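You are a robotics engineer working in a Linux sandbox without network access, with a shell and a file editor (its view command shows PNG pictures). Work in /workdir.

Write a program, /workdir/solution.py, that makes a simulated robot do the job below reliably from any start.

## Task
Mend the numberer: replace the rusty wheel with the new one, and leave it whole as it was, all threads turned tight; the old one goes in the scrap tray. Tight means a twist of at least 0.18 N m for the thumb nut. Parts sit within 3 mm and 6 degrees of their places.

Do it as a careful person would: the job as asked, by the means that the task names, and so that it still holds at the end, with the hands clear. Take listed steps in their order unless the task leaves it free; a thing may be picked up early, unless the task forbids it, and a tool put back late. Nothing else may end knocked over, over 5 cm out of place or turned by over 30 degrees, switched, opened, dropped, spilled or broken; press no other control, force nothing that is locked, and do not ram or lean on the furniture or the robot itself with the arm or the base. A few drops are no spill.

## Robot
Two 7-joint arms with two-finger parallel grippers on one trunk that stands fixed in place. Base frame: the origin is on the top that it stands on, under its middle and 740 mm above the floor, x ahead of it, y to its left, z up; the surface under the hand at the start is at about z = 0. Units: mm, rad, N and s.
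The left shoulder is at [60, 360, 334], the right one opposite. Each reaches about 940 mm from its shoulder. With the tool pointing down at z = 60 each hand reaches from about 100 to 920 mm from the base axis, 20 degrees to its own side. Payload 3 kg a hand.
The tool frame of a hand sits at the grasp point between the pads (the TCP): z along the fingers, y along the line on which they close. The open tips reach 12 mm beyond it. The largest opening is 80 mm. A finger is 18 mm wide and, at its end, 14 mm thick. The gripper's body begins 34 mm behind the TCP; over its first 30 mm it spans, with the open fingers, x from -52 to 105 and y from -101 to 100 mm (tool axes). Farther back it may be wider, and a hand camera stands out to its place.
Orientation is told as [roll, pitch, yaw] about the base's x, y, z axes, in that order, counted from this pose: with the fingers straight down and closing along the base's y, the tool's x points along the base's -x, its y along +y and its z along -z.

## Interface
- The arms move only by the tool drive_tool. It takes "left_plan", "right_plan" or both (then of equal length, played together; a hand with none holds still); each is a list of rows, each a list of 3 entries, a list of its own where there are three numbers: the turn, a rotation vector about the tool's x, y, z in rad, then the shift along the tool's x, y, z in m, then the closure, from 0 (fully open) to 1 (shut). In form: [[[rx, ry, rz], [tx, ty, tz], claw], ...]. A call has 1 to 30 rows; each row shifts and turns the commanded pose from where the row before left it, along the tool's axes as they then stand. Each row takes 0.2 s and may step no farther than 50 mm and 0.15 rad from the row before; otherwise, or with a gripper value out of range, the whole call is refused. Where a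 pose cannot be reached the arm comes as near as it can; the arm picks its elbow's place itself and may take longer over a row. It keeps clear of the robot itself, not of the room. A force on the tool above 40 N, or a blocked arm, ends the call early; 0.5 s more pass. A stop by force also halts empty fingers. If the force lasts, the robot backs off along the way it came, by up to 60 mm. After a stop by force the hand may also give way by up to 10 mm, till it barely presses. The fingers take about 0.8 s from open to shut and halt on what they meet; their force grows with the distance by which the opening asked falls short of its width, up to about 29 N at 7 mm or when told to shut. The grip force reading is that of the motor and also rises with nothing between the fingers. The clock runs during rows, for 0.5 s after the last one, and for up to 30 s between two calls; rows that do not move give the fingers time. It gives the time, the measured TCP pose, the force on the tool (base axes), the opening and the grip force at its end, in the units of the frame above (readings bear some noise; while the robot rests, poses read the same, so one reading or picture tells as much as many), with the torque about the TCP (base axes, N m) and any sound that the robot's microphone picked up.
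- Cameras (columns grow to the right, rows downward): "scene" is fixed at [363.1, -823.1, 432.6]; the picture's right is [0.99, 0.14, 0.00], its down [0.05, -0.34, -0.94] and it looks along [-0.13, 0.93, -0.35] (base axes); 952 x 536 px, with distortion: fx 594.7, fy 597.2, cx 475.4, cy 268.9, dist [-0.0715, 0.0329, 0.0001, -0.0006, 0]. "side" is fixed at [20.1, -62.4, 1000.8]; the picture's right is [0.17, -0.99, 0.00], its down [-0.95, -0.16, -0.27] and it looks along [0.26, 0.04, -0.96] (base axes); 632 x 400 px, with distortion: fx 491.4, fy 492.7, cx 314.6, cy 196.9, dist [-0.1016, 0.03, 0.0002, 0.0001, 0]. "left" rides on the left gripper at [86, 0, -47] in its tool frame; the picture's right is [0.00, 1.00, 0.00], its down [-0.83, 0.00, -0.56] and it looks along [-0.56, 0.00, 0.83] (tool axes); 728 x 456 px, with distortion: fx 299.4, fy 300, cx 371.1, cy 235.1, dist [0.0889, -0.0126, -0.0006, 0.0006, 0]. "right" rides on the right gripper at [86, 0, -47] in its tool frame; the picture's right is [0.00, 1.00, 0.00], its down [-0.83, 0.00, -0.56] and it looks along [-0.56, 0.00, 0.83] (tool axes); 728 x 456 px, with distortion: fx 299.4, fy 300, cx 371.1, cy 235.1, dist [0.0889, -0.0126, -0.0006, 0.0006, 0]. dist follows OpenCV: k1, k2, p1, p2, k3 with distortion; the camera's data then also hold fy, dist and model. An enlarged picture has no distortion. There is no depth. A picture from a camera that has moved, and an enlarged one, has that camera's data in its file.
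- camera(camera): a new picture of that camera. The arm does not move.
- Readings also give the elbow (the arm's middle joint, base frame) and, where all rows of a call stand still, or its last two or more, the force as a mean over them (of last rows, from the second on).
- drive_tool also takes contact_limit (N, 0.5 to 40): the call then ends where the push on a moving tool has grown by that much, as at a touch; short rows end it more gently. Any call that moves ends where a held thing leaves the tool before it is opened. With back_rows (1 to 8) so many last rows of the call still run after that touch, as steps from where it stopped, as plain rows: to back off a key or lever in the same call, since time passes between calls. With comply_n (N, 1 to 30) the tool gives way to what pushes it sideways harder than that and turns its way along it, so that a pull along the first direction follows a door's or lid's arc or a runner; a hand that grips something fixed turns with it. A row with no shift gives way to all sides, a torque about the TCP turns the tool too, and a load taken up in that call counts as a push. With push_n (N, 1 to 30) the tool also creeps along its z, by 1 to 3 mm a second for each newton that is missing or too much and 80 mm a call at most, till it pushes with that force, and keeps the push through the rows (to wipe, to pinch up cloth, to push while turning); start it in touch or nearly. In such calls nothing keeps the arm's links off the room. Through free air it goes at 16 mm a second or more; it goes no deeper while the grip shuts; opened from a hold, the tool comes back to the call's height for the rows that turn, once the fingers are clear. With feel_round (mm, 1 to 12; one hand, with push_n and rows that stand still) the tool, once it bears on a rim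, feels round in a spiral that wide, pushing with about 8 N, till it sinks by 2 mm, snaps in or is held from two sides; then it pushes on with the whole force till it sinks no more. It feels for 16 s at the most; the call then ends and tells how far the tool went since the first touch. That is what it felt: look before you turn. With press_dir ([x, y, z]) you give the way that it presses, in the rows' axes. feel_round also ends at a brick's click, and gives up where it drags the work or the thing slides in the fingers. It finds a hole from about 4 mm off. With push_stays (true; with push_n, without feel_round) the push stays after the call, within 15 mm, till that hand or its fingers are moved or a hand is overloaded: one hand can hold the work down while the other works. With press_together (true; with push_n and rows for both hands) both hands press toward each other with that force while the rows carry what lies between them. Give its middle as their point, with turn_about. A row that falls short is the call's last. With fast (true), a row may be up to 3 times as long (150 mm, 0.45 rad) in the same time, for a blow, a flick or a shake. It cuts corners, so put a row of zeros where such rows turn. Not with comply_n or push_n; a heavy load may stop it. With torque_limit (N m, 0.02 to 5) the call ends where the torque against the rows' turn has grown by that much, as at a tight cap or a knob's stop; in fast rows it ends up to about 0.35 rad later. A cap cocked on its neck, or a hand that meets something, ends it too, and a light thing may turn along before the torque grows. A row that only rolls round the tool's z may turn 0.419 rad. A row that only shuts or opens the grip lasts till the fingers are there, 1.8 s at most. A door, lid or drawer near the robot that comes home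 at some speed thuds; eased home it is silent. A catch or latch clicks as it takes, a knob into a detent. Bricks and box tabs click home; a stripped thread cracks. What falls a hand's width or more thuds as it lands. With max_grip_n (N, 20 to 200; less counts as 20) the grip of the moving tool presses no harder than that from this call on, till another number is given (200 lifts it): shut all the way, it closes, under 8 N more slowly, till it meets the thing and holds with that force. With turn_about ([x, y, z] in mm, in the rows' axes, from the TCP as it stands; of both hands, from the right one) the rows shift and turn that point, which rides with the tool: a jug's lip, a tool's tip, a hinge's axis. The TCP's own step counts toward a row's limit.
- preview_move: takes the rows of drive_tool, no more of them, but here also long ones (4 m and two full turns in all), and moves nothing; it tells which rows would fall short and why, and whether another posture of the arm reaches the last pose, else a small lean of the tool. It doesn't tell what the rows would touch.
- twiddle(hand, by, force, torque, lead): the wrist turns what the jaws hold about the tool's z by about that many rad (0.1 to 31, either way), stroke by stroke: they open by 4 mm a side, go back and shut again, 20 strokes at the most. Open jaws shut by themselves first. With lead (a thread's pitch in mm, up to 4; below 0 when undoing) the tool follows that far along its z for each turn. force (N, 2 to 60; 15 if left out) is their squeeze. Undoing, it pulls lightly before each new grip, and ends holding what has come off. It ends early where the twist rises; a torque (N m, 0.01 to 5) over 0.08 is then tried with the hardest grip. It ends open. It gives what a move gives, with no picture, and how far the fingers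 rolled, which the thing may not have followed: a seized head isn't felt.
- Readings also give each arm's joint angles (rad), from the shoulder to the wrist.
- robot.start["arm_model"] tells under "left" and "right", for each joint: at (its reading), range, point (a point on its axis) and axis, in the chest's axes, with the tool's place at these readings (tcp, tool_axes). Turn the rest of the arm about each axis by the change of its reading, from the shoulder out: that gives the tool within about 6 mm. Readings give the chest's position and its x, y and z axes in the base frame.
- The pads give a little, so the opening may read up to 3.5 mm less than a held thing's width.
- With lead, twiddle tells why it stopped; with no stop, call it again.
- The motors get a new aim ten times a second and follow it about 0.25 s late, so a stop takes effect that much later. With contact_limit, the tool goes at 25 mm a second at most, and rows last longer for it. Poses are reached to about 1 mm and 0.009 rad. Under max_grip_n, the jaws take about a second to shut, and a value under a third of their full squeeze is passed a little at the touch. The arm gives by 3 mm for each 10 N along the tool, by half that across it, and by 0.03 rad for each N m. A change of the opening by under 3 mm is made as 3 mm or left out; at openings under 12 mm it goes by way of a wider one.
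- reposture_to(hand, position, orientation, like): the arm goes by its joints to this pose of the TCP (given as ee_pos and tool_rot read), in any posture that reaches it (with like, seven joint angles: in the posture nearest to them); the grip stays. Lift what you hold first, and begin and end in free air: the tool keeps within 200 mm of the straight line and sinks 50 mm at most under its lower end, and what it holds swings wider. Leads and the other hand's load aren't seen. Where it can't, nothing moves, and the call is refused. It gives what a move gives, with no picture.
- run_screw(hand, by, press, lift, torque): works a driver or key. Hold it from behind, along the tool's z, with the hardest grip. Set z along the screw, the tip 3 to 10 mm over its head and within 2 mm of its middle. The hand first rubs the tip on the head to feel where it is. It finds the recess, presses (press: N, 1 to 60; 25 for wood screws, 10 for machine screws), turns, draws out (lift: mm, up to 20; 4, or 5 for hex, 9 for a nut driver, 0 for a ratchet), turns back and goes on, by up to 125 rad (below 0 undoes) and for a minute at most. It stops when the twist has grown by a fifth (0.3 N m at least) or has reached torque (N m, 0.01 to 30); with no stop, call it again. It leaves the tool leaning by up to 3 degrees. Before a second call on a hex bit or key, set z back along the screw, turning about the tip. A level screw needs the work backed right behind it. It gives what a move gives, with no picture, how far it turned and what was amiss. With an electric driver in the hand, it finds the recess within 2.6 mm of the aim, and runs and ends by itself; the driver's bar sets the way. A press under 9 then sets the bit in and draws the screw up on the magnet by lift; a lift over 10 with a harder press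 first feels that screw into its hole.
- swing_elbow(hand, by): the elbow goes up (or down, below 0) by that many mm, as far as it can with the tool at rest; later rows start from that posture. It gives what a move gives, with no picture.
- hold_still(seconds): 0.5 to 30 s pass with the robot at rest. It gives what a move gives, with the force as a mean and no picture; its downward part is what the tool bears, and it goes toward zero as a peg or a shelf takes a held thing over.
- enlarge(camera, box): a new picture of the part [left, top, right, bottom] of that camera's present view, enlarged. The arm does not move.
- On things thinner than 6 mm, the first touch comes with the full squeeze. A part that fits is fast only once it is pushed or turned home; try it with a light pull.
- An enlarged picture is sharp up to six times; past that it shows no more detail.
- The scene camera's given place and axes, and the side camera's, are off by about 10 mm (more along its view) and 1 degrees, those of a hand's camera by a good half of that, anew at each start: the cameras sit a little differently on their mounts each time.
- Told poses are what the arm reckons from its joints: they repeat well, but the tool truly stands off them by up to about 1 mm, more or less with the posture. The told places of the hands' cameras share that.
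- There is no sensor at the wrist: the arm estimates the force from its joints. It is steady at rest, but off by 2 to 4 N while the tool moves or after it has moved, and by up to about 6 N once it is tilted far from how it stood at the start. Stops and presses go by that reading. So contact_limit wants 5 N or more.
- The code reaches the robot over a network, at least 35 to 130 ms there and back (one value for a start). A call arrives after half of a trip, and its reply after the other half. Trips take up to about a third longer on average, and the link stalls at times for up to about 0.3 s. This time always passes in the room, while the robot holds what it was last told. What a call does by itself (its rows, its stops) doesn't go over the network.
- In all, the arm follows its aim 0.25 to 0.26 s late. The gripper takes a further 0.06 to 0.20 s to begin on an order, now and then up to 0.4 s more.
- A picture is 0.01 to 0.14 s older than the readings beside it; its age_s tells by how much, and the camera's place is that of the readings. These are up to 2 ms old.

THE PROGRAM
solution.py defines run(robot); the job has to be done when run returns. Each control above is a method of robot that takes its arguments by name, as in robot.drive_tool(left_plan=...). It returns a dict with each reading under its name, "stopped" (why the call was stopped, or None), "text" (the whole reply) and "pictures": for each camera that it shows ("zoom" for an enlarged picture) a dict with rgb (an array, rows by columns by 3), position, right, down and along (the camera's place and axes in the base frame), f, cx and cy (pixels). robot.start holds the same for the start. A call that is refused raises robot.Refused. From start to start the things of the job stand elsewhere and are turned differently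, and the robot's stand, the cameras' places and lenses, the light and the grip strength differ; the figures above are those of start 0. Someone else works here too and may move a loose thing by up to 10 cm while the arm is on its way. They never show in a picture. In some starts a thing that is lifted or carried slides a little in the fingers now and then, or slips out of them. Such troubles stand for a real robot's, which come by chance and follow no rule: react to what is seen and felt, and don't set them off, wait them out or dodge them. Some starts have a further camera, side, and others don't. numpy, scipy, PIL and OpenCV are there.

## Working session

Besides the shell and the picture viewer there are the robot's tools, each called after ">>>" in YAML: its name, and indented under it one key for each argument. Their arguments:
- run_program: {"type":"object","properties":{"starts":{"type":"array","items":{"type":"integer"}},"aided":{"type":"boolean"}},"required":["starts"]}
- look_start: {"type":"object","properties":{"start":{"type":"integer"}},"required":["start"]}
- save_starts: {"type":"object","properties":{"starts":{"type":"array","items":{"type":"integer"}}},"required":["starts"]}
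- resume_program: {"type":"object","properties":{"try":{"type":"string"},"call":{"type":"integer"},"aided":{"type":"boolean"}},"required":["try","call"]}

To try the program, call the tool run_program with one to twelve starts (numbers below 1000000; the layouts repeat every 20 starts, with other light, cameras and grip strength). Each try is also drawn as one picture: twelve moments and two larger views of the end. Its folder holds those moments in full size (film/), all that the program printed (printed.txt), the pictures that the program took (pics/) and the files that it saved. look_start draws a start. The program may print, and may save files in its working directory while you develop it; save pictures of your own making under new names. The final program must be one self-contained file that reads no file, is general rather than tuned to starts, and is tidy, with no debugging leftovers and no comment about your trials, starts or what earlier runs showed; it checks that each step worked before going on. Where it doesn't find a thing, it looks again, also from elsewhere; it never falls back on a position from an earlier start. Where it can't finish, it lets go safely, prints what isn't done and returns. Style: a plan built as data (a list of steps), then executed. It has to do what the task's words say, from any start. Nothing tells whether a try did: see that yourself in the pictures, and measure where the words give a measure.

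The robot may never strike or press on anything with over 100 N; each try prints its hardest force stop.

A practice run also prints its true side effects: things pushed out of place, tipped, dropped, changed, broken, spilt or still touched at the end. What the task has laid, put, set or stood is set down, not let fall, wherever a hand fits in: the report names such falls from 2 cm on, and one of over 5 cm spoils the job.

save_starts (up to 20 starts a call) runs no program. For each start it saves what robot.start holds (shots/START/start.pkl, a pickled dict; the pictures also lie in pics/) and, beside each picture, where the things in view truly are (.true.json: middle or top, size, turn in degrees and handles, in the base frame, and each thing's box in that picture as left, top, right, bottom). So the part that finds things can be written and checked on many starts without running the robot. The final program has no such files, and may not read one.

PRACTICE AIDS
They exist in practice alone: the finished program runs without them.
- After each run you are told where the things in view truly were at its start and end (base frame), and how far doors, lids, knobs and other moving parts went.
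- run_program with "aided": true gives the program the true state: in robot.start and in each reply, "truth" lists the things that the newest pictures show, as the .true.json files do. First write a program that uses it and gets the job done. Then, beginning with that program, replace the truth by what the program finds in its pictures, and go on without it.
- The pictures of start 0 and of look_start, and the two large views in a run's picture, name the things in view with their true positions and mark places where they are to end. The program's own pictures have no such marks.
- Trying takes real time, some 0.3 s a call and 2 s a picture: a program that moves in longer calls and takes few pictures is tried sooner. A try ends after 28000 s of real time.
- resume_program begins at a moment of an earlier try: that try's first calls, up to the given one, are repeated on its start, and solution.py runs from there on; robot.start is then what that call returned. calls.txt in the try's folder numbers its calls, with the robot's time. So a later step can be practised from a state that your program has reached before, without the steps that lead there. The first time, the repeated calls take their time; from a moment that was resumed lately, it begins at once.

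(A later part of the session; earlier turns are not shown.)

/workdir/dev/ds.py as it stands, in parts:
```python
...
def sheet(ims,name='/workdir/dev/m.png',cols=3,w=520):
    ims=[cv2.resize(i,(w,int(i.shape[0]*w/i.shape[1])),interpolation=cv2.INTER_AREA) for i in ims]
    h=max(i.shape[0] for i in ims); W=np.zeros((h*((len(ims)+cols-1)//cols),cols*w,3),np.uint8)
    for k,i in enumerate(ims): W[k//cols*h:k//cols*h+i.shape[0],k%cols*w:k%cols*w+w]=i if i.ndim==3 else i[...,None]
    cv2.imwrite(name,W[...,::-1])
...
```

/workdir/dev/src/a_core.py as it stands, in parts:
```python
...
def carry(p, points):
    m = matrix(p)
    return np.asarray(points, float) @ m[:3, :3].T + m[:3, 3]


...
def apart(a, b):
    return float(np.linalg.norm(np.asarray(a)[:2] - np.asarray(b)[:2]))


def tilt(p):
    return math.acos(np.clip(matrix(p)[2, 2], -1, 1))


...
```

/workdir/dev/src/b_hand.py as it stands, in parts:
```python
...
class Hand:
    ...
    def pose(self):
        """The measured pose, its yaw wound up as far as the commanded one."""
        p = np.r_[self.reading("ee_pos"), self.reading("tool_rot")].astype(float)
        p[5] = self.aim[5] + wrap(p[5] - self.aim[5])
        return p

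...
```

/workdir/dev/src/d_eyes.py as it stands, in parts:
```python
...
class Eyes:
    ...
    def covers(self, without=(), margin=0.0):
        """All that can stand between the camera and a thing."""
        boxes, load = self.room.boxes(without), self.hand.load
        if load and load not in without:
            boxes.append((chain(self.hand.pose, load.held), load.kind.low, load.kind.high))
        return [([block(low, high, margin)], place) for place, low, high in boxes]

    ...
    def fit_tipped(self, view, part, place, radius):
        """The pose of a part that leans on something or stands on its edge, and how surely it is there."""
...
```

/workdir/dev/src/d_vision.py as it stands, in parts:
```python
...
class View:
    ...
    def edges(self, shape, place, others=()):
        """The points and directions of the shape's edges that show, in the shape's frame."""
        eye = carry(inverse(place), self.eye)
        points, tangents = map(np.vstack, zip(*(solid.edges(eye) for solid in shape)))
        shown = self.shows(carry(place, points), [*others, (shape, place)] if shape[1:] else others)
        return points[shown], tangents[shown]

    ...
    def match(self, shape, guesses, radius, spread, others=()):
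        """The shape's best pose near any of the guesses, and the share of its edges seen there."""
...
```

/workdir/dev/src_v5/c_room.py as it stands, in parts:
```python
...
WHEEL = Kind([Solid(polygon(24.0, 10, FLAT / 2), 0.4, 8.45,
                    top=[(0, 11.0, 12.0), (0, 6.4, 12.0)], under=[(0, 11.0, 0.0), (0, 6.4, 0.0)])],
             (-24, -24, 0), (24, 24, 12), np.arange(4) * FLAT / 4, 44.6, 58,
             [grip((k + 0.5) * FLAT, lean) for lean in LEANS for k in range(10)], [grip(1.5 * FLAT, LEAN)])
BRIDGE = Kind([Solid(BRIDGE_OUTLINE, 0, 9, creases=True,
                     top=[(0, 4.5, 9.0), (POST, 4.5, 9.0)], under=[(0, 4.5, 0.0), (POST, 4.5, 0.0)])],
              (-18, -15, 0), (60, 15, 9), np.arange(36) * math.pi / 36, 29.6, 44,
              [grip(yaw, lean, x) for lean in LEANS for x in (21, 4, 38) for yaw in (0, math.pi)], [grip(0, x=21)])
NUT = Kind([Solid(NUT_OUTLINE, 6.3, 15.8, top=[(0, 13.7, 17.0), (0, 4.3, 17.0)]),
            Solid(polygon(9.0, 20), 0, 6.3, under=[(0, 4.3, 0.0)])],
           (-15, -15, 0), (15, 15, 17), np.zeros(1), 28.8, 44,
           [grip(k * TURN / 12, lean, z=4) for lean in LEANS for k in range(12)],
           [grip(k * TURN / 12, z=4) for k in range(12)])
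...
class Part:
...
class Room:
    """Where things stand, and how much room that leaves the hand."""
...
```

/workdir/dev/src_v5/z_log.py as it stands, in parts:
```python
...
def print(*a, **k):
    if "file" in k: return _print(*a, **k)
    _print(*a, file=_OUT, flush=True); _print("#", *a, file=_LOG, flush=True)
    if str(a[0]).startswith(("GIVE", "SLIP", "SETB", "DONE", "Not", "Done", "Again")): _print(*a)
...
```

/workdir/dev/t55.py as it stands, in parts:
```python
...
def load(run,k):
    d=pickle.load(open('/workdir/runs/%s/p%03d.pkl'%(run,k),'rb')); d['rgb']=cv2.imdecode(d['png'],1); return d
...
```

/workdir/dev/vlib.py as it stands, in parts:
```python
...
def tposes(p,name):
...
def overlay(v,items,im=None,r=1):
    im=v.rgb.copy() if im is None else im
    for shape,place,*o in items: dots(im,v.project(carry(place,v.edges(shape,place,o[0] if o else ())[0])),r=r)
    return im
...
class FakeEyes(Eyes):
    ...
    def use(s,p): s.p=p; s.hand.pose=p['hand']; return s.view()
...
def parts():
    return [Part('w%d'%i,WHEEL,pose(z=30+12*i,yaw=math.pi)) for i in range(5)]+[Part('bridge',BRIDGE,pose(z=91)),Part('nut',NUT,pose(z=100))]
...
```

```bash
cd /workdir/dev; cat src/d_vision.py src/z_log.py src/y_flip.py src/y_drop.py; cat sub.py; cat t49.py; cat t59.py
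```

```text
# ---------------------------------------------------------------- pictures

TABLE_CELL = 3
TABLE = np.stack(np.meshgrid(np.arange(90.0, 700, TABLE_CELL), np.arange(-480.0, 480, TABLE_CELL), 6.0), -1)[:, :, 0]


class View:
    """An undistorted picture of the hand's camera, with the hand as it stood."""

    def __init__(self, picture, hand_pose, width, mount):
        self.picture, self.rgb = picture, picture["rgb"]
        self.told = np.column_stack([picture[axis] for axis in ("right", "down", "along")])
        self.told_position = np.array(picture["position"], float)
        self.f, self.centre = picture["f"], np.array([picture["cx"], picture["cy"]])
        self.size = np.array(self.rgb.shape[1::-1])
        self.mount = mount           # shift (mm) and turn (mrad) of the camera from its told place
        self.hand_pose, self.width = hand_pose, width
        self.fingers = ([block(low, high, 2) for low, high in finger_boxes(width)], hand_pose)
        self.smooth = cv2.GaussianBlur(16 * np.sqrt(self.rgb.astype(np.float32) + 8), (0, 0), 1.0)
        gx, gy = (cv2.Sobel(self.smooth, -1, *order, scale=1 / 8) for order in ((1, 0), (0, 1)))
        xx, yy, xy = ((a * b).mean(2) for a, b in ((gx, gx), (gy, gy), (gx, gy)))
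        self.grain = np.dstack([xx - yy, 2 * xy]) / (xx + yy + 2.0 ** 2)[..., None]
        self.busy = (xx + yy) / (xx + yy + 4.0 ** 2)

    def silhouette(self, mask):
        """The same view, showing nothing but the mask."""
        rgb = np.dstack([mask.astype(np.uint8) * 200] * 3)
        return View({**self.picture, "rgb": rgb}, self.hand_pose, self.width, self.mount)

    def camera(self, mount=None):
        mount = self.mount if mount is None else mount
        return (self.told_position + self.told @ mount[:3],
                self.told @ Rotation.from_rotvec(mount[3:] / 1000).as_matrix())

    @property
    def eye(self):
        return self.camera()[0]

    def project(self, points, mount=None):
        eye, axes = self.camera(mount)
        local = (np.asarray(points, float) - eye) @ axes
        return self.centre + self.f * local[..., :2] / np.maximum(local[..., 2:], 1)

    def rays(self, pixels):
        flat = (np.asarray(pixels, float) - self.centre) / self.f
        return np.concatenate([flat, np.ones_like(flat[..., :1])], -1) @ self.camera()[1].T

    def scale(self, point):
        """Pixels per mm at that point."""
        return self.f / ((point - self.eye) @ self.camera()[1][:, 2])

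    def shows(self, points, others=()):
        """Which points lie in the picture, hidden neither by the fingers nor by the others."""
        pixels = self.project(points)
        shown = ((pixels > 3) & (pixels < self.size - 4)).all(1)
        for shape, place in (self.fingers, *others):
            back = inverse(place)
            local, eye = carry(back, points), carry(back, self.eye)
            for solid in shape:
                shown &= ~solid.hides(local, eye)
        return shown

    def edges(self, shape, place, others=()):
        """The points and directions of the shape's edges that show, in the shape's frame."""
        eye = carry(inverse(place), self.eye)
        points, tangents = map(np.vstack, zip(*(solid.edges(eye) for solid in shape)))
        shown = self.shows(carry(place, points), [*others, (shape, place)] if shape[1:] else others)
        return points[shown], tangents[shown]

    def trace(self, place, points, tangents):
        """Those edges in the picture: pixels and unit normals."""
        pixels = self.project(carry(place, points))
        along = self.project(carry(place, points + 0.1 * tangents)) - pixels
        along /= np.linalg.norm(along, axis=1, keepdims=True) + 1e-9
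        return pixels, along[:, ::-1] * [1, -1]

    def nearest_edges(self, pixels, normals, reach):
        """Where the picture has an edge within reach along each normal, and whether it has one."""
        steps = np.arange(-reach - 1, reach + 2.0)
        across = normals[:, ::-1] * [1, -1]
        profile = np.mean([sample(self.smooth, (pixels + s * across)[:, None] + steps[:, None] * normals[:, None])
                           for s in (-2, 0, 2)], 0)
        slope = np.linalg.norm(profile[:, 2:] - profile[:, :-2], axis=-1)
        steps = steps[1:-1]
        peak = np.zeros_like(slope, bool)
        peak[:, 1:-1] = (slope[:, 1:-1] >= slope[:, :-2]) & (slope[:, 1:-1] > slope[:, 2:])
        best = (peak * np.sqrt(slope) * np.exp(-0.7 * (steps / reach) ** 2)).argmax(1).clip(1, len(steps) - 2)
        rows = np.arange(len(best))
        a, b, c = (slope[rows, best + k] for k in (-1, 0, 1))
        offset = steps[best] + np.clip((a - c) / np.minimum(2 * (a - 2 * b + c), -1e-6), -1, 1)
        return pixels + offset[:, None] * normals, peak[rows, best] & (b > 5)

    def agreement(self, shape, place, others=()):
        """For each edge point that shows, how well (up to 1) the picture has such an edge."""
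        pixels, normals = self.trace(place, *self.edges(shape, place, others))
        if not len(pixels):
            return np.zeros(0)
        found, there = self.nearest_edges(pixels, normals, 3)
        return there * (sample(self.grain, found) * doubled(normals)).sum(1).clip(0)

    def slide(self, shape, place, radius, others=(), up=(0, 0, 1)):
        """Shift the shape by up to radius, square to up, to where it fits best: (score, new place)."""
        points, tangents = self.edges(shape, place, others)
        if len(points) < 12:
            return 0.0, place
        pixels, normals = self.trace(place, points, tangents)
        middle = carry(place, points.mean(0))
        shrink = min(1.0, 1.6 / self.scale(middle))
        reach = int(radius * self.scale(middle) * shrink) + 1
        field = cv2.resize(self.grain, None, fx=shrink, fy=shrink, interpolation=cv2.INTER_AREA)
        field = np.pad(cv2.GaussianBlur(field, (0, 0), 0.8), ((reach + 1,) * 2, (reach + 1,) * 2, (0, 0)))
        scores = np.zeros((2 * reach + 1,) * 2)
        for (u, v), way in zip(((pixels + 0.5) * shrink).astype(int) + 1, doubled(normals)):
            scores += field[v:v + 2 * reach + 1, u:u + 2 * reach + 1] @ way
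        v, u = np.unravel_index(scores.argmax(), scores.shape)
        ray = self.rays(self.project(middle) + (np.array([u, v]) - reach) / shrink)
        moved = self.eye + ray * ((middle - self.eye) @ up) / min(ray @ up, -1e-3)
        return scores.max() / len(points), place + pose(*(moved - middle))

    def match(self, shape, guesses, radius, spread, others=()):
        """The shape's best pose near any of the guesses, and the share of its edges seen there."""
        _, place = max((self.slide(shape, guess, radius, others) for guess in guesses), key=lambda fit: fit[0])
        extent = np.ptp(np.vstack([solid.points for solid in shape]), axis=0).max() * self.scale(place[:3])
        reaches = np.rint(np.geomspace(np.clip(0.04 * extent, 5, 16), 3, 5))
        place = settle(place, spread, lambda x: [(self, self.mount, shape, x, others)], [*reaches, 3])
        agreement = self.agreement(shape, place, others)
        unhidden = sum(len(solid.edges(carry(inverse(place), self.eye))[0]) for solid in shape)
        return place, agreement.sum() / max(len(agreement), 0.45 * unhidden)

    def peaks(self, weights, size, others):
        """Places on the table, best first, where the picture's weights are high over size (mm)."""
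        open_table = self.shows(TABLE.reshape(-1, 3), others).reshape(TABLE.shape[:2])
        level = sample(weights.astype(np.float32), self.project(TABLE))[..., 0] * open_table
        level = cv2.GaussianBlur(level, (0, 0), size / 3 / TABLE_CELL)
        top = (level == cv2.dilate(level, np.ones((size // TABLE_CELL,) * 2))) & (level > 0.1)
        return [pose(*TABLE[top][i, :2]) for i in np.argsort(-level[top])]

    def colours(self, points):
        return sample(self.rgb, self.project(points)).astype(float)


def sample(image, pixels):
    flat = pixels.reshape(-1, 1, 2).astype(np.float32)
    values = np.vstack([cv2.remap(image, flat[i:i + 30000], None, cv2.INTER_LINEAR, borderMode=cv2.BORDER_REPLICATE)
                        for i in range(0, len(flat), 30000)])
    return values.reshape(*pixels.shape[:-1], -1)


def doubled(normals):
    """Directions by twice their angle, so that opposite ones are the same."""
    return np.c_[normals[:, 0] ** 2 - normals[:, 1] ** 2, 2 * normals[:, 0] * normals[:, 1]]


def settle(x, spread, sightings, reaches):
    """Fit the numbers x, known to about spread, so that shapes lie on the edges in pictures.

    sightings(x) lists (view, mount, shape, place, others). The search along the edges narrows
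    through reaches, in pixels.
    """
    first, x, spread = np.array(x, float), np.array(x, float), np.array(spread, float)
    for reach in reaches:
        matches = []
        for view, mount, shape, place, others in sightings(x):
            view.mount = mount
            points, tangents = view.edges(shape, place, others)
            pixels, normals = view.trace(place, points, tangents)
            found, there = view.nearest_edges(pixels, normals, reach) if len(points) else (pixels, [])
            matches.append((points[there], found[there], normals[there]))

        def misses(x):
            return np.concatenate([
                ((view.project(carry(place, points), mount) - found) * normals).sum(1)
                for (view, mount, _, place, _), (points, found, normals) in zip(sightings(x), matches)])

        miss = misses(x)
        slopes = np.column_stack([(misses(x + 1e-3 * row) - miss) / 1e-3 for row in np.diag(spread)])
        step = np.zeros(len(x))
        for _ in range(8):
            weights = 0.25 / (1 + ((miss + slopes @ step) / max(0.8, reach / 4)) ** 2)
            step = np.linalg.solve(slopes.T @ (slopes * weights[:, None]) + np.eye(len(x)),
                                   -slopes.T @ (weights * miss) - (x - first) / spread)
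        x += step * spread
    return x






# ---- dev logging
import pickle as _pk
np.set_printoptions(precision=2, suppress=True, linewidth=200)
_N = [0]
def dev_keep(tag, pic, hand, truth):
    d = {k: v for k, v in pic.items() if k != "rgb"}
    d.update(png=cv2.imencode(".png", pic["rgb"])[1], tag=tag, hand=hand.pose, width=hand.width, truth=truth, clock=hand.reply["clock"],
             held=None if hand.load is None else hand.load.held)
    _pk.dump(d, open("p%03d.pkl" % _N[0], "wb")); _N[0] += 1
_LOG = open("moves.txt", "w"); _OUT = open("out.txt", "w"); _print = print
def print(*a, **k):
    if "file" in k: return _print(*a, **k)
    _print(*a, file=_OUT, flush=True); _print("#", *a, file=_LOG, flush=True)
    if str(a[0]).startswith(("GIVE", "SLIP", "SETB", "DONE", "Not", "Done", "Again")): _print(*a)
def _logged(name):
    f = getattr(Hand, name)
    def g(self, *a, **k):
        try: return f(self, *a, **k)
        finally:
            r = self.reply; e = self.pose - self.aim; L = self.load
            tr = [(t["centre"], t["yaw"], t["tilt"]) for t in r.get("truth", []) if L and "centre" in t and np.linalg.norm(np.array(t["centre"]) - self.pose[:3]) < 25]
            print(r["clock"], name + "R" * (self.side == "right"), list(k), self.aim, "err", e[:3], (e[3:] * 1000).round(), "F", r[self.side + "_ft_force"], "w", self.width, "E", np.round(r[self.side + "_elbow"]), "Q", np.array(self.reading("joint angles")), (r["stopped"] or "")[:150],
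                  [(k2, v) for k2, v in r.items() if not k2.startswith(("left", "right", "chest", "truth", "text", "pictures", "stop", "clock", "arm_"))] or "", tr or "", file=_LOG, flush=True)
    setattr(Hand, name, g)
for _n in ("drive", "twiddle", "reposture"): _logged(_n)
if "Job" in globals():
    _view = Eyes.view; _TRUTH = [[]]
    def _v(self, point=None, half=0.0):
        R = self.hand.robot; e = R.enlarge
        class W:
            def __getattr__(s, k): return getattr(R, k)
            def enlarge(s, **k):
                r = e(**k); _TRUTH[0] = r.get("truth", []); return r
        self.hand.robot = W()
        try: v = _view(self, point, half)
        finally: self.hand.robot = R
        import sys; tag = sys._getframe(1).f_code.co_name
        if tag == "close_up": tag = sys._getframe(2).f_code.co_name
        print("   pic", _N[0], tag); dev_keep(tag, {**v.picture, "mount": self.mount}, self.hand, _TRUTH[0]); return v
    Eyes.view = _v
    def _traced(cls, name):
        f = getattr(cls, name)
        def g(self, *a, **k):
            P = [x for x in a if isinstance(x, Part)]
            if cls is Job: print("STEP", name, *[(p.name, p.state, "unread" * p.unread) for p in P], self.hand.reply["clock"])
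            h = P[0].held if P else None; r = f(self, *a, **k)
            if name == "in_hand": print("   in_hand", r, (P[0].held - h) * [1, 1, 1, 57, 57, 57], "unread" * P[0].unread)
            elif name == "calibrate": print("   calibrate", r, self.mount)
            elif name == "fit" and cls is Eyes: print("   fit", r[0], round(r[1], 2), "OVER" * P[0].overturned, "from", a[2][[0, 1, 2, 5]])
            elif cls is Eyes or r is not None: print("   ", name, r if name != "find_leaflet" else r and r[0])
            return r
        setattr(cls, name, g)
    for _n in "survey inspect locate lay_aside scrap fit tighten pick park lift_off drag turn_over slip_on back_off twirl".split(): _traced(Job, _n)
    for _n in "find_leaflet find_numberer find_tray calibrate read_stack fit in_hand".split(): _traced(Eyes, _n)
    _ds = digit_shift
    def digit_shift(flats):
        flats = list(flats); s, w = np.zeros(10), 1e-6
        for k, q, p in flats:
            s += q * np.roll([cv2.matchTemplate(np.sqrt(p.mean(-1)).astype(np.float32), d, cv2.TM_CCOEFF_NORMED).max() for d in DIGITS], -k); w += q
        print("   digits", len(flats), s.argmax(), np.sort(s)[-2:] / w); return _ds(flats)


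def run(robot):
    job = Job(robot)
    def flip(part):
        part.unread = part.kind is WHEEL
        job.locate(part); job.take(part); job.turn_over(part)
    job.carry_out(preparation(job)); plan = repair(job)
    plan[4:4] = [("flip", flip, job.nut), ("flip", flip, job.wheels[3])]
    job.carry_out(plan) and print("Done")

_lay = Job.lay_in_tray; _once = []
def _drop(self, part):
    if _once: return _lay(self, part)
    _once.append(1); h = self.hand; self.sight_tray()
    g = self.tray_pose(part); k = int(self.hand.reply["clock"] * 10) % 4
    g = raised(g, 90) + pose(*carry(pose(yaw=self.room.tray[5]), [(30, 16, 0), (-30, 16, 0), (0, -18, 0), (-32, -15, 0)][k]))
    h.travel(g, raised(self.tray_pose(part), 90)); h.unload(); h.jaws(60); raise Setback("emulated drop")
Job.lay_in_tray = _drop
def sub(f,*pairs):
    s=open('/workdir/dev/src/'+f).read()
    for a,b in pairs:
        if isinstance(a,tuple):
            i=s.index(a[0]); j=s.index(a[1],i) if a[1] else len(s); s=s[:i]+b+s[j:]
        else:
            assert s.count(a)==1,(f,a,s.count(a)); s=s.replace(a,b)
    open('/workdir/dev/src/'+f,'w').write(s)
from mock import *
import mock,signal
class TO(BaseException): pass
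def h(*a): raise TO
signal.signal(signal.SIGALRM,h)
fp=Job.free_place; P=[]
def f(self,holder):
    t=time.time(); r=fp(self,holder)
    if holder is self.helper: P.append((*r[:2].round().astype(int).tolist(),round(time.time()-t)))
    return r
Job.free_place=f
def flip_run(k):
    job=Job(Robot); mock.W=W=World(job,LAY[k],np.random.default_rng(k),0); out=io.StringIO(); t=time.time(); P.clear(); F.clear(); ok=None
    signal.alarm(60)
    try:
      with contextlib.redirect_stdout(out):
        job.carry_out(preparation(job)); plan=repair(job)
        def over(): W.over|={job.nut,job.wheels[3]}
        plan.insert(4,('x',over)); ok=job.carry_out(plan)
    except TO: ok='timeout'
    signal.alarm(0)
    print(k,ok,W.calls,'%.0fs'%(time.time()-t),P,np.abs(F).max(0).round(2),out.getvalue()[:100].replace('\n','|'),flush=True)
d0=MHand.drive; F=[]
def drive(s,way,**kw):
    if s.side=='right' and mock.W.calls>12:
        for p in way:
            j=s.arm.posture(p); F.append((9,0) if j is None else (j[3],s.arm.links(j)[0][3][1]))
    return d0(s,way,**kw)
MHand.drive=drive
for k in range(int(sys.argv[1]),20,2): flip_run(k)
from vlib import *
ims=[]
for run,k,kind,guess in (('037_start72',52,WHEEL,(306,-258)),('037_start72',53,WHEEL,(313,-258)),('037_start72',55,WHEEL,(303,-258)),('037_start66',46,WHEEL,(90,201)),('037_start66',54,WHEEL,(90,192)),('037_start66',50,WHEEL,(400,-315))):
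    p=load('/workdir/runs/%s/p%03d.pkl'%(run,k)); part=Part('x',kind,None,'lost'); E=FakeEyes(Room([part]),p['mount']); E.rust_limit=.3; v=E.use(p); t=time.time()
    a=E.fit(v,part,pose(*guess),kind.yaws,25,LEVEL); q,s=E.fit_tipped(v,part,pose(*guess),25)
    print(run,k,round(a[1],2),round(s,2),carry(q,kind.middle),round(math.degrees(tilt(q))),'%.1fs'%(time.time()-t)); ims.append(overlay(v,[(kind.shape,q)],r=1.5))
sheet(ims)
```

```bash
cd /workdir/dev; cp -r src src_v6; cat mock.py; cat vlib.py
```

```text
"""Planning only: perfect motion, true places."""
from vlib import *
import collections,io
exec(compile(open('/workdir/dev/src/e_job.py').read(),'e_job','exec'))
LAY=pickle.load(open('lay.pkl','rb')) if os.path.exists('lay.pkl') else None
if LAY is None:
    LAY=[]
    for run in SUR:
        P=pics(run,'survey'); E=FakeEyes(Room(parts())); V=[E.use(p) for p in P]
        sp=[q for p in P for q in tposes(p,'wheel') if q[2]<3]
        LAY.append(dict(leaflet=E.find_leaflet(*V),N=pose(*tposes(P[0],'thumb nut')[0][:2]),tray=ttray(P),spare=sp[0]))
    pickle.dump(LAY,open('lay.pkl','wb'))
S=pickle.load(open('/workdir/shots/0/start.pkl','rb'))
class Robot:
    start=S
    class Refused(Exception): pass
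class MHand(Mover):
    calls=0; w=80.
    def __init__(s,robot,side,room):
        s.aim=pose(*S[side+'_ee_pos']); a=s.aim; super().__init__(robot,side,room); s.aim=a
    pose=property(lambda s:s.aim); width=property(lambda s:s.w)
    def drive(s,way,**k):
        s.aim=way[-1]; W.calls+=1; W.tick(s); s.check_load()
    def reposture(s,goal):
        if s.arm.posture(goal) is None: raise Setback('a pose is out of reach')
        s.drive([goal])
    def touch(s,goal,force): s.drive([goal]); return 0
    def press(s,way,**k):
        p=min(W.true,key=lambda p:apart(carry(W.true[p],p.kind.middle),s.aim)); W.true[p]=W.true[p]+way[-1]-s.aim; W.log.append('drag'); s.drive(way)
    def lower(s,z,force=7):
        s.drive([at_height(s.aim,z+(2 if s.load and z>30 else 4 if s.load else 0))]); return s.aim[2]
    def jaws(s,o):
        s.opening=s.w=o
        if W.carried and s is W.by: W.true[W.carried]=chain(s.aim,W.rel)*([1,1,0,0,0,1] if s.side=="right" else 1); W.carried=None
        if o==0:
            if W.carried: W.true[W.carried]=W.carried.pose; W.over.discard(W.carried); W.log.append('handover')
            p=min(W.true,key=lambda p:np.linalg.norm(carry(W.true[p],p.kind.middle)-s.aim[:3]))
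            if np.linalg.norm(carry(W.true[p],p.kind.middle)-s.aim[:3])>25: return 0
            W.by=s; s.w=p.kind.width; W.carried=p; W.rel=chain(inverse(s.aim),W.true[p])
        return s.w
    def twiddle(s,by,**k):
        if by>0: W.carried=None; W.true[W.job.nut]=W.job.room.home(W.job.nut)
        return 'come off' if by<0 else 'rose to the torque'
class World:
    def __init__(w,job,L,rng,events):
        w.job,w.L,w.rng,w.calls,w.carried,w.events,w.log=job,L,rng,0,None,events,[]
        w.true={p:chain(L['N'],p.seat) for p in job.room.parts if p.seat is not None}; w.true[job.spare]=pose(*L['spare'][:2],yaw=rng.uniform(0,TURN)); w.tray=L['tray']
        w.sights=0; w.over=set(); w.by=None
    def spot(w,part,near,r):
        room=Room([Part('',p.kind,None,'loose',q) for p,q in w.true.items() if p is not part]); room.numberer,room.tray,room.leaflet=w.L['N'],w.tray,w.L['leaflet']
        for _ in range(500):
            a=w.rng.uniform(0,TURN); d=w.rng.uniform(r/3,r); q=pose(near[0]+d*math.cos(a),near[1]+d*math.sin(a),yaw=w.rng.uniform(0,TURN))
            if room.clearance(carry(q,box_points(part.kind.low,part.kind.high))).min()>GAP and np.abs(carry(inverse(w.tray),q[:3])[:2]).max()>60: return q
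        return w.true[part]
    def tick(w,h):
        if w.carried and h.load and h is w.by and h.aim[2]>90 and w.events and w.rng.random()<.02 and (apart(h.aim,w.L['N'])>40):
            w.events-=1; p=w.carried; w.true[p]=w.spot(p,h.aim,60); w.carried=None; h.w=0; p.kind is not BRIDGE and w.rng.random()<.4 and w.over.add(p); w.log.append(('slip',p.name,w.true[p][[0,1,5]].round(1).tolist()))
class MEyes:
    def __init__(s,hand,room): s.hand,s.room=hand,room
    def view(s,*a): return None
    def find_leaflet(s,*a): return W.L['leaflet']
    def find_numberer(s,v): return W.L['N']
    def find_tray(s,v): return W.tray
    def calibrate(s,v): W.views=len(v); return W.L['N']
    def read_stack(s,v,wheels): wheels[2].rusty=True; return True
    def blur(s,part,place):
        q=W.true[part].copy(); part.overturned=part in W.over
        if part.kind is WHEEL: q[5]=place[5]+wrap(q[5]-place[5],FLAT)
        return q
    def sight(s,part,place,radius,spread=None):
        if part.state=='loose' and W.events and W.rng.random()<.15:
            W.events-=1; W.true[part]=W.spot(part,W.true[part],100); W.log.append(('moved',part.name,W.true[part][[0,1,5]].round(1).tolist()))
        return s.blur(part,place) if apart(W.true[part],place)<radius else None
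    def on_spindle(s,part): return None
    def search(s,part,v): return s.blur(part,pose())
    def in_hand(s,part):
        if part.unread and not part.overturned and inverse(part.held)[4]<.3: part.held,part.unread=W.rel.copy(),False
        return True
Mover,Eyes=MHand,MEyes
GAP=float(os.environ.get('GAP',15))
def one(k,seed,events,verbose=False):
    global W
    job=Job(Robot); W=World(job,LAY[k],np.random.default_rng(seed*100+k),events); out=io.StringIO(); t=time.time()
    with contextlib.redirect_stdout(sys.stdout if verbose else out): ok=job.carry_out(preparation(job)) and job.carry_out(repair(job))
    bad=[l[:70] for l in out.getvalue().splitlines() if 'has left' not in l and 'not where' not in l]
    good=ok and all(apart(W.true[p],W.L['N'])<1 and abs(wrap(W.true[p][5]-math.pi))<.1 for p in job.wheels[3:]+[job.spare])
    if bad or not good or (os.environ.get('V') and ('drag' in W.log or 'handover' in W.log)) or W.views<7 or verbose: print(k,seed,'OK' if good else 'FAIL',W.calls,W.views,'%.0fs'%(time.time()-t),W.log,dict(collections.Counter(bad)),flush=True)
    return good,W.calls,time.time()-t
if __name__=='__main__':
    R=np.array([one(k,seed,int(sys.argv[1])) for seed in range(int(sys.argv[2]),int(sys.argv[3])) for k in range(20)]); print('mean',R.mean(0),'max',R.max(0))
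import sys,os,time; sys.path.insert(0,'/workdir/dev')
from ds import *
for f in ('a_core','b_hand','c_room','d_vision','d_eyes'):
    if os.path.exists('/workdir/dev/src/%s.py'%f): exec(compile(open('/workdir/dev/src/%s.py'%f).read(),f,'exec'))
np.set_printoptions(precision=2,suppress=True,linewidth=220)
def view(p,mount):
    if 'dist' in p and p['dist'] is not None:
        K=np.array([[p['f'],0,p['cx']],[0,p['fy'],p['cy']],[0,0,1]]); K2=K.copy(); K2[1,1]=p['f']
        p=dict(p,rgb=cv2.undistort(p['rgb'],K,np.array(p['dist']),None,K2))
    v=View(p,p['hand'],p['width'],np.array(mount,float)); v.p=p; return v
def tposes(p,name):
    out=[]
    for t in p['truth']:
        if t['name']==name and 'centre' in t:
            c=np.array(t['centre']); yaw=math.radians(t['yaw'])
            if 'wheel' in name: q=pose(*(c-[0,0,6]),yaw=yaw+1.5*math.pi)
            elif 'bridge' in name: q=chain(pose(*c,yaw=yaw+math.pi/2),pose(-21,0,-4.5))
            elif 'nut' in name: q=pose(*(c-[0,0,8.5]),yaw=yaw)
            else: q=pose(*c[:2],yaw=yaw)
            out.append(q)
    return out
def overlay(v,items,im=None,r=1):
    im=v.rgb.copy() if im is None else im
    for shape,place,*o in items: dots(im,v.project(carry(place,v.edges(shape,place,o[0] if o else ())[0])),r=r)
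    return im
RUNS=[os.path.basename(r) for r in sorted(glob.glob('/workdir/runs/016*')+glob.glob('/workdir/runs/019*')) if not r.endswith('016_start5')]
SUR=['020_start%d'%k for k in range(10)]+['021_start%d'%k for k in range(10,20)]
class FakeHand:
    load=None; side='left'
class FakeEyes(Eyes):
    def __init__(s,room,mount=np.zeros(6)): s.room=room; s.hand=FakeHand(); s.mount=np.array(mount,float)
    def use(s,p): s.p=p; s.hand.pose=p['hand']; return s.view()
    def view(s,point=None,half=0): return view(s.p,s.mount)
def parts():
    return [Part('w%d'%i,WHEEL,pose(z=30+12*i,yaw=math.pi)) for i in range(5)]+[Part('bridge',BRIDGE,pose(z=91)),Part('nut',NUT,pose(z=100))]
def ttray(P):
    tt=[t_ for p in P for t_ in p['truth'] if 'tray' in t_['name']][0]; return pose(*(tt.get('top') or tt['centre'])[:2],yaw=math.radians(tt['yaw']))
```

```bash
cd /workdir/dev; grep -c search /workdir/runs/03[4-7]*/out.txt | tr '\n' ' '; grep -A1 -B2 "search" /workdir/runs/037_start72/out.txt | head -60; OMP_NUM_THREADS=1 python t59.py; cat ds.py
```

```text
/workdir/runs/034_start55/out.txt:26 /workdir/runs/034_start56/out.txt:17 /workdir/runs/034_start59/out.txt:10 /workdir/runs/034_start62/out.txt:9 /workdir/runs/034_start67/out.txt:9 /workdir/runs/034_start72/out.txt:82 /workdir/runs/035_start57/out.txt:3 /workdir/runs/035_start58/out.txt:2 /workdir/runs/035_start59/out.txt:3 /workdir/runs/035_start60/out.txt:1 /workdir/runs/035_start61/out.txt:2 /workdir/runs/035_start63/out.txt:1 /workdir/runs/035_start64/out.txt:1 /workdir/runs/035_start92/out.txt:1 /workdir/runs/036_start60/out.txt:6 /workdir/runs/036_start66/out.txt:2 /workdir/runs/036_start69/out.txt:5 /workdir/runs/036_start70/out.txt:6 /workdir/runs/036_start72/out.txt:434 /workdir/runs/036_start79/out.txt:5 /workdir/runs/037_start66/out.txt:458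 /workdir/runs/037_start72/out.txt:92 /workdir/runs/037_start76/out.txt:5 /workdir/runs/037_start78/out.txt:6 /workdir/runs/037_start79/out.txt:5 /workdir/runs/037_start80/out.txt:5    pic 11 locate
    find_tray [434.2  309.02   0.     0.    -0.     2.93]
   pic 12 search
   fit [ 150.06 -209.91   -0.01   -0.      0.     -0.06] 0.9  from [ 150. -213.    0.    0.]
--
   pic 23 locate
    find_tray [413.82 299.1    0.    -0.     0.     1.35]
   pic 24 search
   fit [ 302.19 -143.65   -0.02    0.     -0.     -0.04] 0.64 OVER from [ 303. -147.    0.    0.]
--
   pic 27 locate
    find_tray [414.08 299.19   0.    -0.     0.     1.35]
   pic 28 search
   fit [ 258.5  -225.22   -0.03    0.     -0.     -0.02] 0.92 OVER from [ 258. -234.    0.    0.]
--
   pic 41 locate
    find_tray None
   pic 42 search
   fit [ 159.47 -176.08    0.03   -0.      0.      0.01] 0.91  from [ 159. -180.    0.    0.]
--
   pic 51 locate
    find_tray None
   pic 52 search
   fit [ 313.44 -258.89   -0.05    0.     -0.      0.16] 0.6 OVER from [ 306. -258.    0.    0.]
--
   pic 54 locate
    find_tray [413.78 300.23   0.    -0.     0.     1.36]
   pic 55 search
   fit [ 311.   -259.07    0.02   -0.     -0.      0.13] 0.42 OVER from [ 303. -258.    0.    0.]
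   pic 56 search
   fit [373.9  251.62  -0.    -0.     0.     0.05] 0.0 OVER from [366. 225.   0.   0.]
   pic 57 search
   fit [ 125.61 -344.37    0.      0.     -0.      0.27] 0.1 OVER from [ 141. -360.    0.    0.]
   pic 58 search
   fit [126.76 345.84  -0.     0.    -0.     0.46] 0.1 OVER from [141. 360.   0.   0.]
   pic 59 search
   fit [438.55 240.03   0.01   0.    -0.     0.33] 0.0 OVER from [432. 213.   0.   0.]
   pic 60 search
   fit [280.65 -34.68  17.5    0.     0.    -0.  ] 0.0 OVER from [303.31 -25.22  17.5   -0.  ]
   pic 61 search
   fit [412.4  300.44   3.98   0.     0.     1.49] 0.0 OVER from [413.78 300.23   4.     1.36]
   pic 62 locate
    find_tray [416.35 309.6    0.     0.     0.     1.35]
   pic 63 search
   fit [ 310.57 -256.91   -0.01   -0.     -0.     -0.02] 0.68 OVER from [ 303. -255.    0.    0.]
--
   pic 65 locate
    find_tray [413.8  300.02   0.    -0.     0.     1.36]
   pic 66 search
   fit [ 310.54 -258.82   -0.01   -0.     -0.      0.43] 0.42 OVER from [ 303. -258.    0.    0.]
   pic 67 search
   fit [373.42 251.94   0.     0.     0.     0.08] 0.0 OVER from [363. 225.   0.   0.]
   pic 68 search
   fit [ 125.81 -347.73    0.     -0.     -0.      0.47] 0.03 OVER from [ 141. -360.    0.    0.]
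   pic 69 search
   fit [439.57 239.55   0.    -0.    -0.     0.24] 0.0 OVER from [426. 213.   0.   0.]
   pic 70 search
   fit [126.61 342.58  -0.     0.    -0.     0.31] 0.11 OVER from [144. 360.   0.   0.]
   pic 71 search
   fit [ 121.34 -401.95   -0.      0.      0.      0.47] 0.0 OVER from [ 144. -402.    0.    0.]
037_start72 52 0.6 0.91 [ 312.52 -255.48   11.6 ] 16 2.9s
037_start72 53 0.32 0.8 [ 311.91 -254.31   12.04] 16 2.8s
037_start72 55 0.43 0.94 [ 312.07 -255.01   12.18] 16 2.8s
037_start66 46 0.16 0.72 [110.62 188.35  24.53] 87 2.8s
037_start66 54 0.19 0.92 [107.92 187.68  21.29] 89 2.8s
037_start66 50 0.92 0.93 [ 410.65 -324.01    7.88] 0 2.7s
import pickle,cv2,glob,numpy as np
def load(f):
    p=pickle.load(open(f,'rb')); p['rgb']=cv2.imdecode(p.pop('png'),1); return p
def pics(run,tag=''):
    out=[]
    for f in sorted(glob.glob('/workdir/runs/%s/p[0-9]*.pkl'%run)):
        p=pickle.load(open(f,'rb'))
        if p['tag'].startswith(tag): p['rgb']=cv2.imdecode(p.pop('png'),1); p['file']=f; out.append(p)
    return out
def sheet(ims,name='/workdir/dev/m.png',cols=3,w=520):
    ims=[cv2.resize(i,(w,int(i.shape[0]*w/i.shape[1])),interpolation=cv2.INTER_AREA) for i in ims]
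    h=max(i.shape[0] for i in ims); W=np.zeros((h*((len(ims)+cols-1)//cols),cols*w,3),np.uint8)
    for k,i in enumerate(ims): W[k//cols*h:k//cols*h+i.shape[0],k%cols*w:k%cols*w+w]=i if i.ndim==3 else i[...,None]
    cv2.imwrite(name,W[...,::-1])
def dots(im,uv,c=(0,255,0),r=1):
    for u in uv:
        if np.all(np.abs(u)<5000): cv2.circle(im,(int(u[0]*8),int(u[1]*8)),int(8*r),c,-1,cv2.LINE_AA,3)
    return im
```

```bash
cd /workdir/dev; cat > t60.py <<'EOF'
from vlib import *
import re
KIND=lambda n: NUT if 'nut' in n else BRIDGE if 'bridge' in n else WHEEL
cases=[]
for f in sorted(glob.glob('/workdir/runs/03[0-7]*/out.txt')):
    L=open(f).read().splitlines(); N=T=None; name='new wheel'; seen=[]
    for i,l in enumerate(L):
        g=lambda s: np.array(s.split(),float)
        if m:=re.match(r'\s+calibrate \[(.*?)\]',l): N=g(m[1])
        if m:=re.match(r'\s+find_tray \[(.*?)\]',l): T=g(m[1])
        if m:=re.match(r"STEP locate \('(.*?)'",l): name=m[1]
        if (m:=re.match(r'\s+pic (\d+) search',l)) and i+1<len(L) and (n:=re.match(r'\s+fit \[(.*?)\] (\S+) .*from \[(.*?)\]',L[i+1])):
            q=g(n[3])
            if any(nm==name and apart(q,s)<25 for nm,s in seen): continue
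            seen.append((name,q)); cases.append((os.path.dirname(f),int(m[1]),name,q,float(n[2]),N,T))
print(len(cases)); out=[]
for d,k,name,q,s0,N,T in cases[int(sys.argv[1])::2]:
    p=load('%s/p%03d.pkl'%(d,k)); kind=KIND(name); part=Part('x',kind,None,'lost'); R=Room([part]); R.numberer,R.tray=N,T
    for nm in ('wheel','thumb nut','bridge'):
        for t in tposes(p,nm):
            if t[2]>25 and N is not None and apart(t,N)<5: R.parts.append(Part(nm,KIND(nm),None,'seated',t))
    E=FakeEyes(R,p['mount']); v=E.use(p); g=pose(*q[:3],yaw=q[3])
    try: r,s=E.fit_tipped(v,part,g,60 if q[2]>1 else 25)
    except Exception as e: print('ERR',d,k,e); continue
    c=carry(r,kind.middle); near=[(t['name'],t['tilt']) for t in p['truth'] if 'centre' in t and np.linalg.norm(np.array(t['centre'])-c)<12]
    print(os.path.basename(d),k,name,'level',s0,'tipped %.2f'%s,c.round(),round(math.degrees(tilt(r))),near,flush=True)
EOF
OMP_NUM_THREADS=1 timeout 560 python t60.py 0 > t60a.txt & OMP_NUM_THREADS=1 timeout 560 python t60.py 1 > t60b.txt; wait; head -1 t60a.txt; cat t60a.txt t60b.txt | wc -l; cat t60a.txt t60b.txt | awk '/\[\]$/' | awk '{for(i=1;i<=NF;i++) if($i=="tipped") print $(i+1), $0}' | sort -rn | head -14
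```

```text
265
267
0.97 036_start79 27 wheel 4 level 0.96 tipped 0.97 [334. 175.  11.] 4 []
0.97 030_start12 27 wheel 5 level 0.94 tipped 0.97 [286. 124.   7.] 9 []
0.94 036_start60 38 new wheel level 0.94 tipped 0.94 [421. 318.   6.] 0 []
0.91 036_start79 31 wheel 4 level 0.91 tipped 0.91 [ 260. -148.    8.] 0 []
0.90 036_start60 28 wheel 4 level 0.91 tipped 0.90 [ 260. -222.    7.] 179 []
0.90 034_start56 37 wheel 3 level 0.0 tipped 0.90 [552.  56.  19.] 120 []
0.83 034_start67 29 wheel 3 level 0.0 tipped 0.83 [ 132. -334.   22.] 121 []
0.82 037_start72 58 wheel 4 level 0.1 tipped 0.82 [133. 335.  22.] 120 []
0.82 037_start72 57 wheel 4 level 0.1 tipped 0.82 [ 133. -340.   22.] 64 []
0.81 034_start59 32 wheel 3 level 0.75 tipped 0.81 [247. 327.  28.] 62 []
0.73 034_start67 24 wheel 3 level 0.08 tipped 0.73 [271. 168.  25.] 84 []
0.72 034_start56 29 wheel 3 level 0.0 tipped 0.72 [544. 207.  22.] 116 []
0.72 034_start56 25 wheel 3 level 0.18 tipped 0.72 [422. 219.  24.] 90 []
0.72 034_start55 27 wheel 3 level 0.0 tipped 0.72 [ 553. -243.   27.] 82 []
```

```bash
cd /workdir/dev; cat t60a.txt t60b.txt | awk '{for(i=1;i<=NF;i++) if($i=="tipped") print $(i+1), $0}' | sort -rn | awk '$1>0.6' | grep -v "level 0.[6-9]" | cut -c1-130; cat > t61.py <<'EOF'
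from vlib import *
ims=[]
for run,k,guess in (('034_start56',37,(552,56)),('034_start67',29,(132,-334)),('037_start72',58,(141,360)),('034_start59',32,(247,327)),('034_start67',24,(271,168)),('034_start56',25,(422,219))):
    kind=WHEEL;p=load('/workdir/runs/%s/p%03d.pkl'%(run,k)); part=Part('x',kind,None,'lost'); E=FakeEyes(Room([part]),p['mount']); E.rust_limit=.3; v=E.use(p); t=time.time()
    q,s=E.fit_tipped(v,part,pose(*guess),25)
    print(run,k,round(s,2),carry(q,kind.middle),round(math.degrees(tilt(q))),len(v.edges(kind.shape,q,E.covers([part],-.5))[0])); ims.append(overlay(v,[(kind.shape,q,E.covers([part],-.5))],r=1.5))
sheet(ims)
EOF
OMP_NUM_THREADS=1 python t61.py
```

```text
0.90 034_start56 37 wheel 3 level 0.0 tipped 0.90 [552.  56.  19.] 120 []
0.83 034_start67 29 wheel 3 level 0.0 tipped 0.83 [ 132. -334.   22.] 121 []
0.82 037_start72 58 wheel 4 level 0.1 tipped 0.82 [133. 335.  22.] 120 []
0.82 037_start72 57 wheel 4 level 0.1 tipped 0.82 [ 133. -340.   22.] 64 []
0.79 037_start66 86 wheel 5 level 0.0 tipped 0.79 [265. 170.  11.] 1 [('rusty wheel', 0)]
0.74 037_start72 61 wheel 4 level 0.0 tipped 0.74 [412. 300.  11.] 1 [('rusty wheel', 0)]
0.73 034_start67 24 wheel 3 level 0.08 tipped 0.73 [271. 168.  25.] 84 []
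0.72 037_start66 46 wheel 4 level 0.16 tipped 0.72 [111. 188.  25.] 87 [('wheel', 90)]
0.72 034_start56 29 wheel 3 level 0.0 tipped 0.72 [544. 207.  22.] 116 []
0.72 034_start56 25 wheel 3 level 0.18 tipped 0.72 [422. 219.  24.] 90 []
0.72 034_start55 27 wheel 3 level 0.0 tipped 0.72 [ 553. -243.   27.] 82 []
0.71 034_start59 30 wheel 3 level 0.0 tipped 0.71 [258. 305.  22.] 118 []
0.71 034_start56 24 wheel 3 level 0.06 tipped 0.71 [418. 209.  25.] 90 []
0.69 034_start67 26 wheel 3 level 0.1 tipped 0.69 [271. 244.  24.] 84 []
0.68 037_start66 110 wheel 5 level 0.11 tipped 0.68 [ 134. -329.   23.] 120 []
0.68 034_start72 39 wheel 3 level 0.0 tipped 0.68 [125. 383.  23.] 97 []
0.68 034_start56 27 wheel 3 level 0.0 tipped 0.68 [331. 171.  24.] 62 []
0.67 037_start72 79 wheel 4 level 0.11 tipped 0.67 [ 375. -253.   23.] 56 []
0.67 034_start56 28 wheel 3 level 0.0 tipped 0.67 [133. 328.  22.] 121 []
0.67 034_start56 26 wheel 3 level 0.07 tipped 0.67 [378. 156.  23.] 61 []
0.66 037_start72 60 wheel 4 level 0.0 tipped 0.66 [354. -29.  41.] 89 []
0.65 037_start66 44 wheel 4 level 0.0 tipped 0.65 [222. 103.  27.] 107 []
0.65 034_start72 27 wheel 3 level 0.0 tipped 0.65 [364. 220.  22.] 119 []
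0.65 034_start67 25 wheel 3 level 0.18 tipped 0.65 [ 344. -269.   23.] 115 []
0.65 034_start56 38 wheel 3 level 0.13 tipped 0.65 [ 467. -152.   24.] 55 []
0.64 037_start66 41 wheel 4 level 0.04 tipped 0.64 [503. -78.  25.] 91 []
0.64 037_start66 171 wheel 5 level 0.0 tipped 0.64 [ 386. -190.   22.] 120 []
0.64 034_start72 98 wheel 3 level 0.0 tipped 0.64 [513. 118.  23.] 105 []
0.64 034_start67 27 wheel 3 level 0.08 tipped 0.64 [200. 140.  23.] 60 []
0.64 034_start55 26 wheel 3 level 0.02 tipped 0.64 [287. 101.  23.] 113 []
0.63 032_start49 30 wheel 3 level 0.0 tipped 0.63 [131. 363.  23.] 85 []
0.62 032_start49 26 wheel 3 level 0.0 tipped 0.62 [284. 132.  24.] 88 []
0.61 034_start72 40 wheel 3 level 0.0 tipped 0.61 [400. 217.  25.] 84 []
0.61 031_start9 22 thumb nut level 0.59 tipped 0.61 [462.  51.  10.] 173 [('thumb nut', 180)]
034_start56 37 0.72 [542.14  79.18  22.22] 120 160
034_start67 29 0.51 [ 132.44 -361.23   23.72] 98 97
037_start72 58 0.82 [133.36 334.73  22.22] 120 100
034_start59 32 0.83 [250.45 315.66  21.52] 116 160
034_start67 24 0.69 [253.07 143.11  22.84] 58 147
034_start56 25 0.7 [427.37 237.01  23.62] 90 160
```

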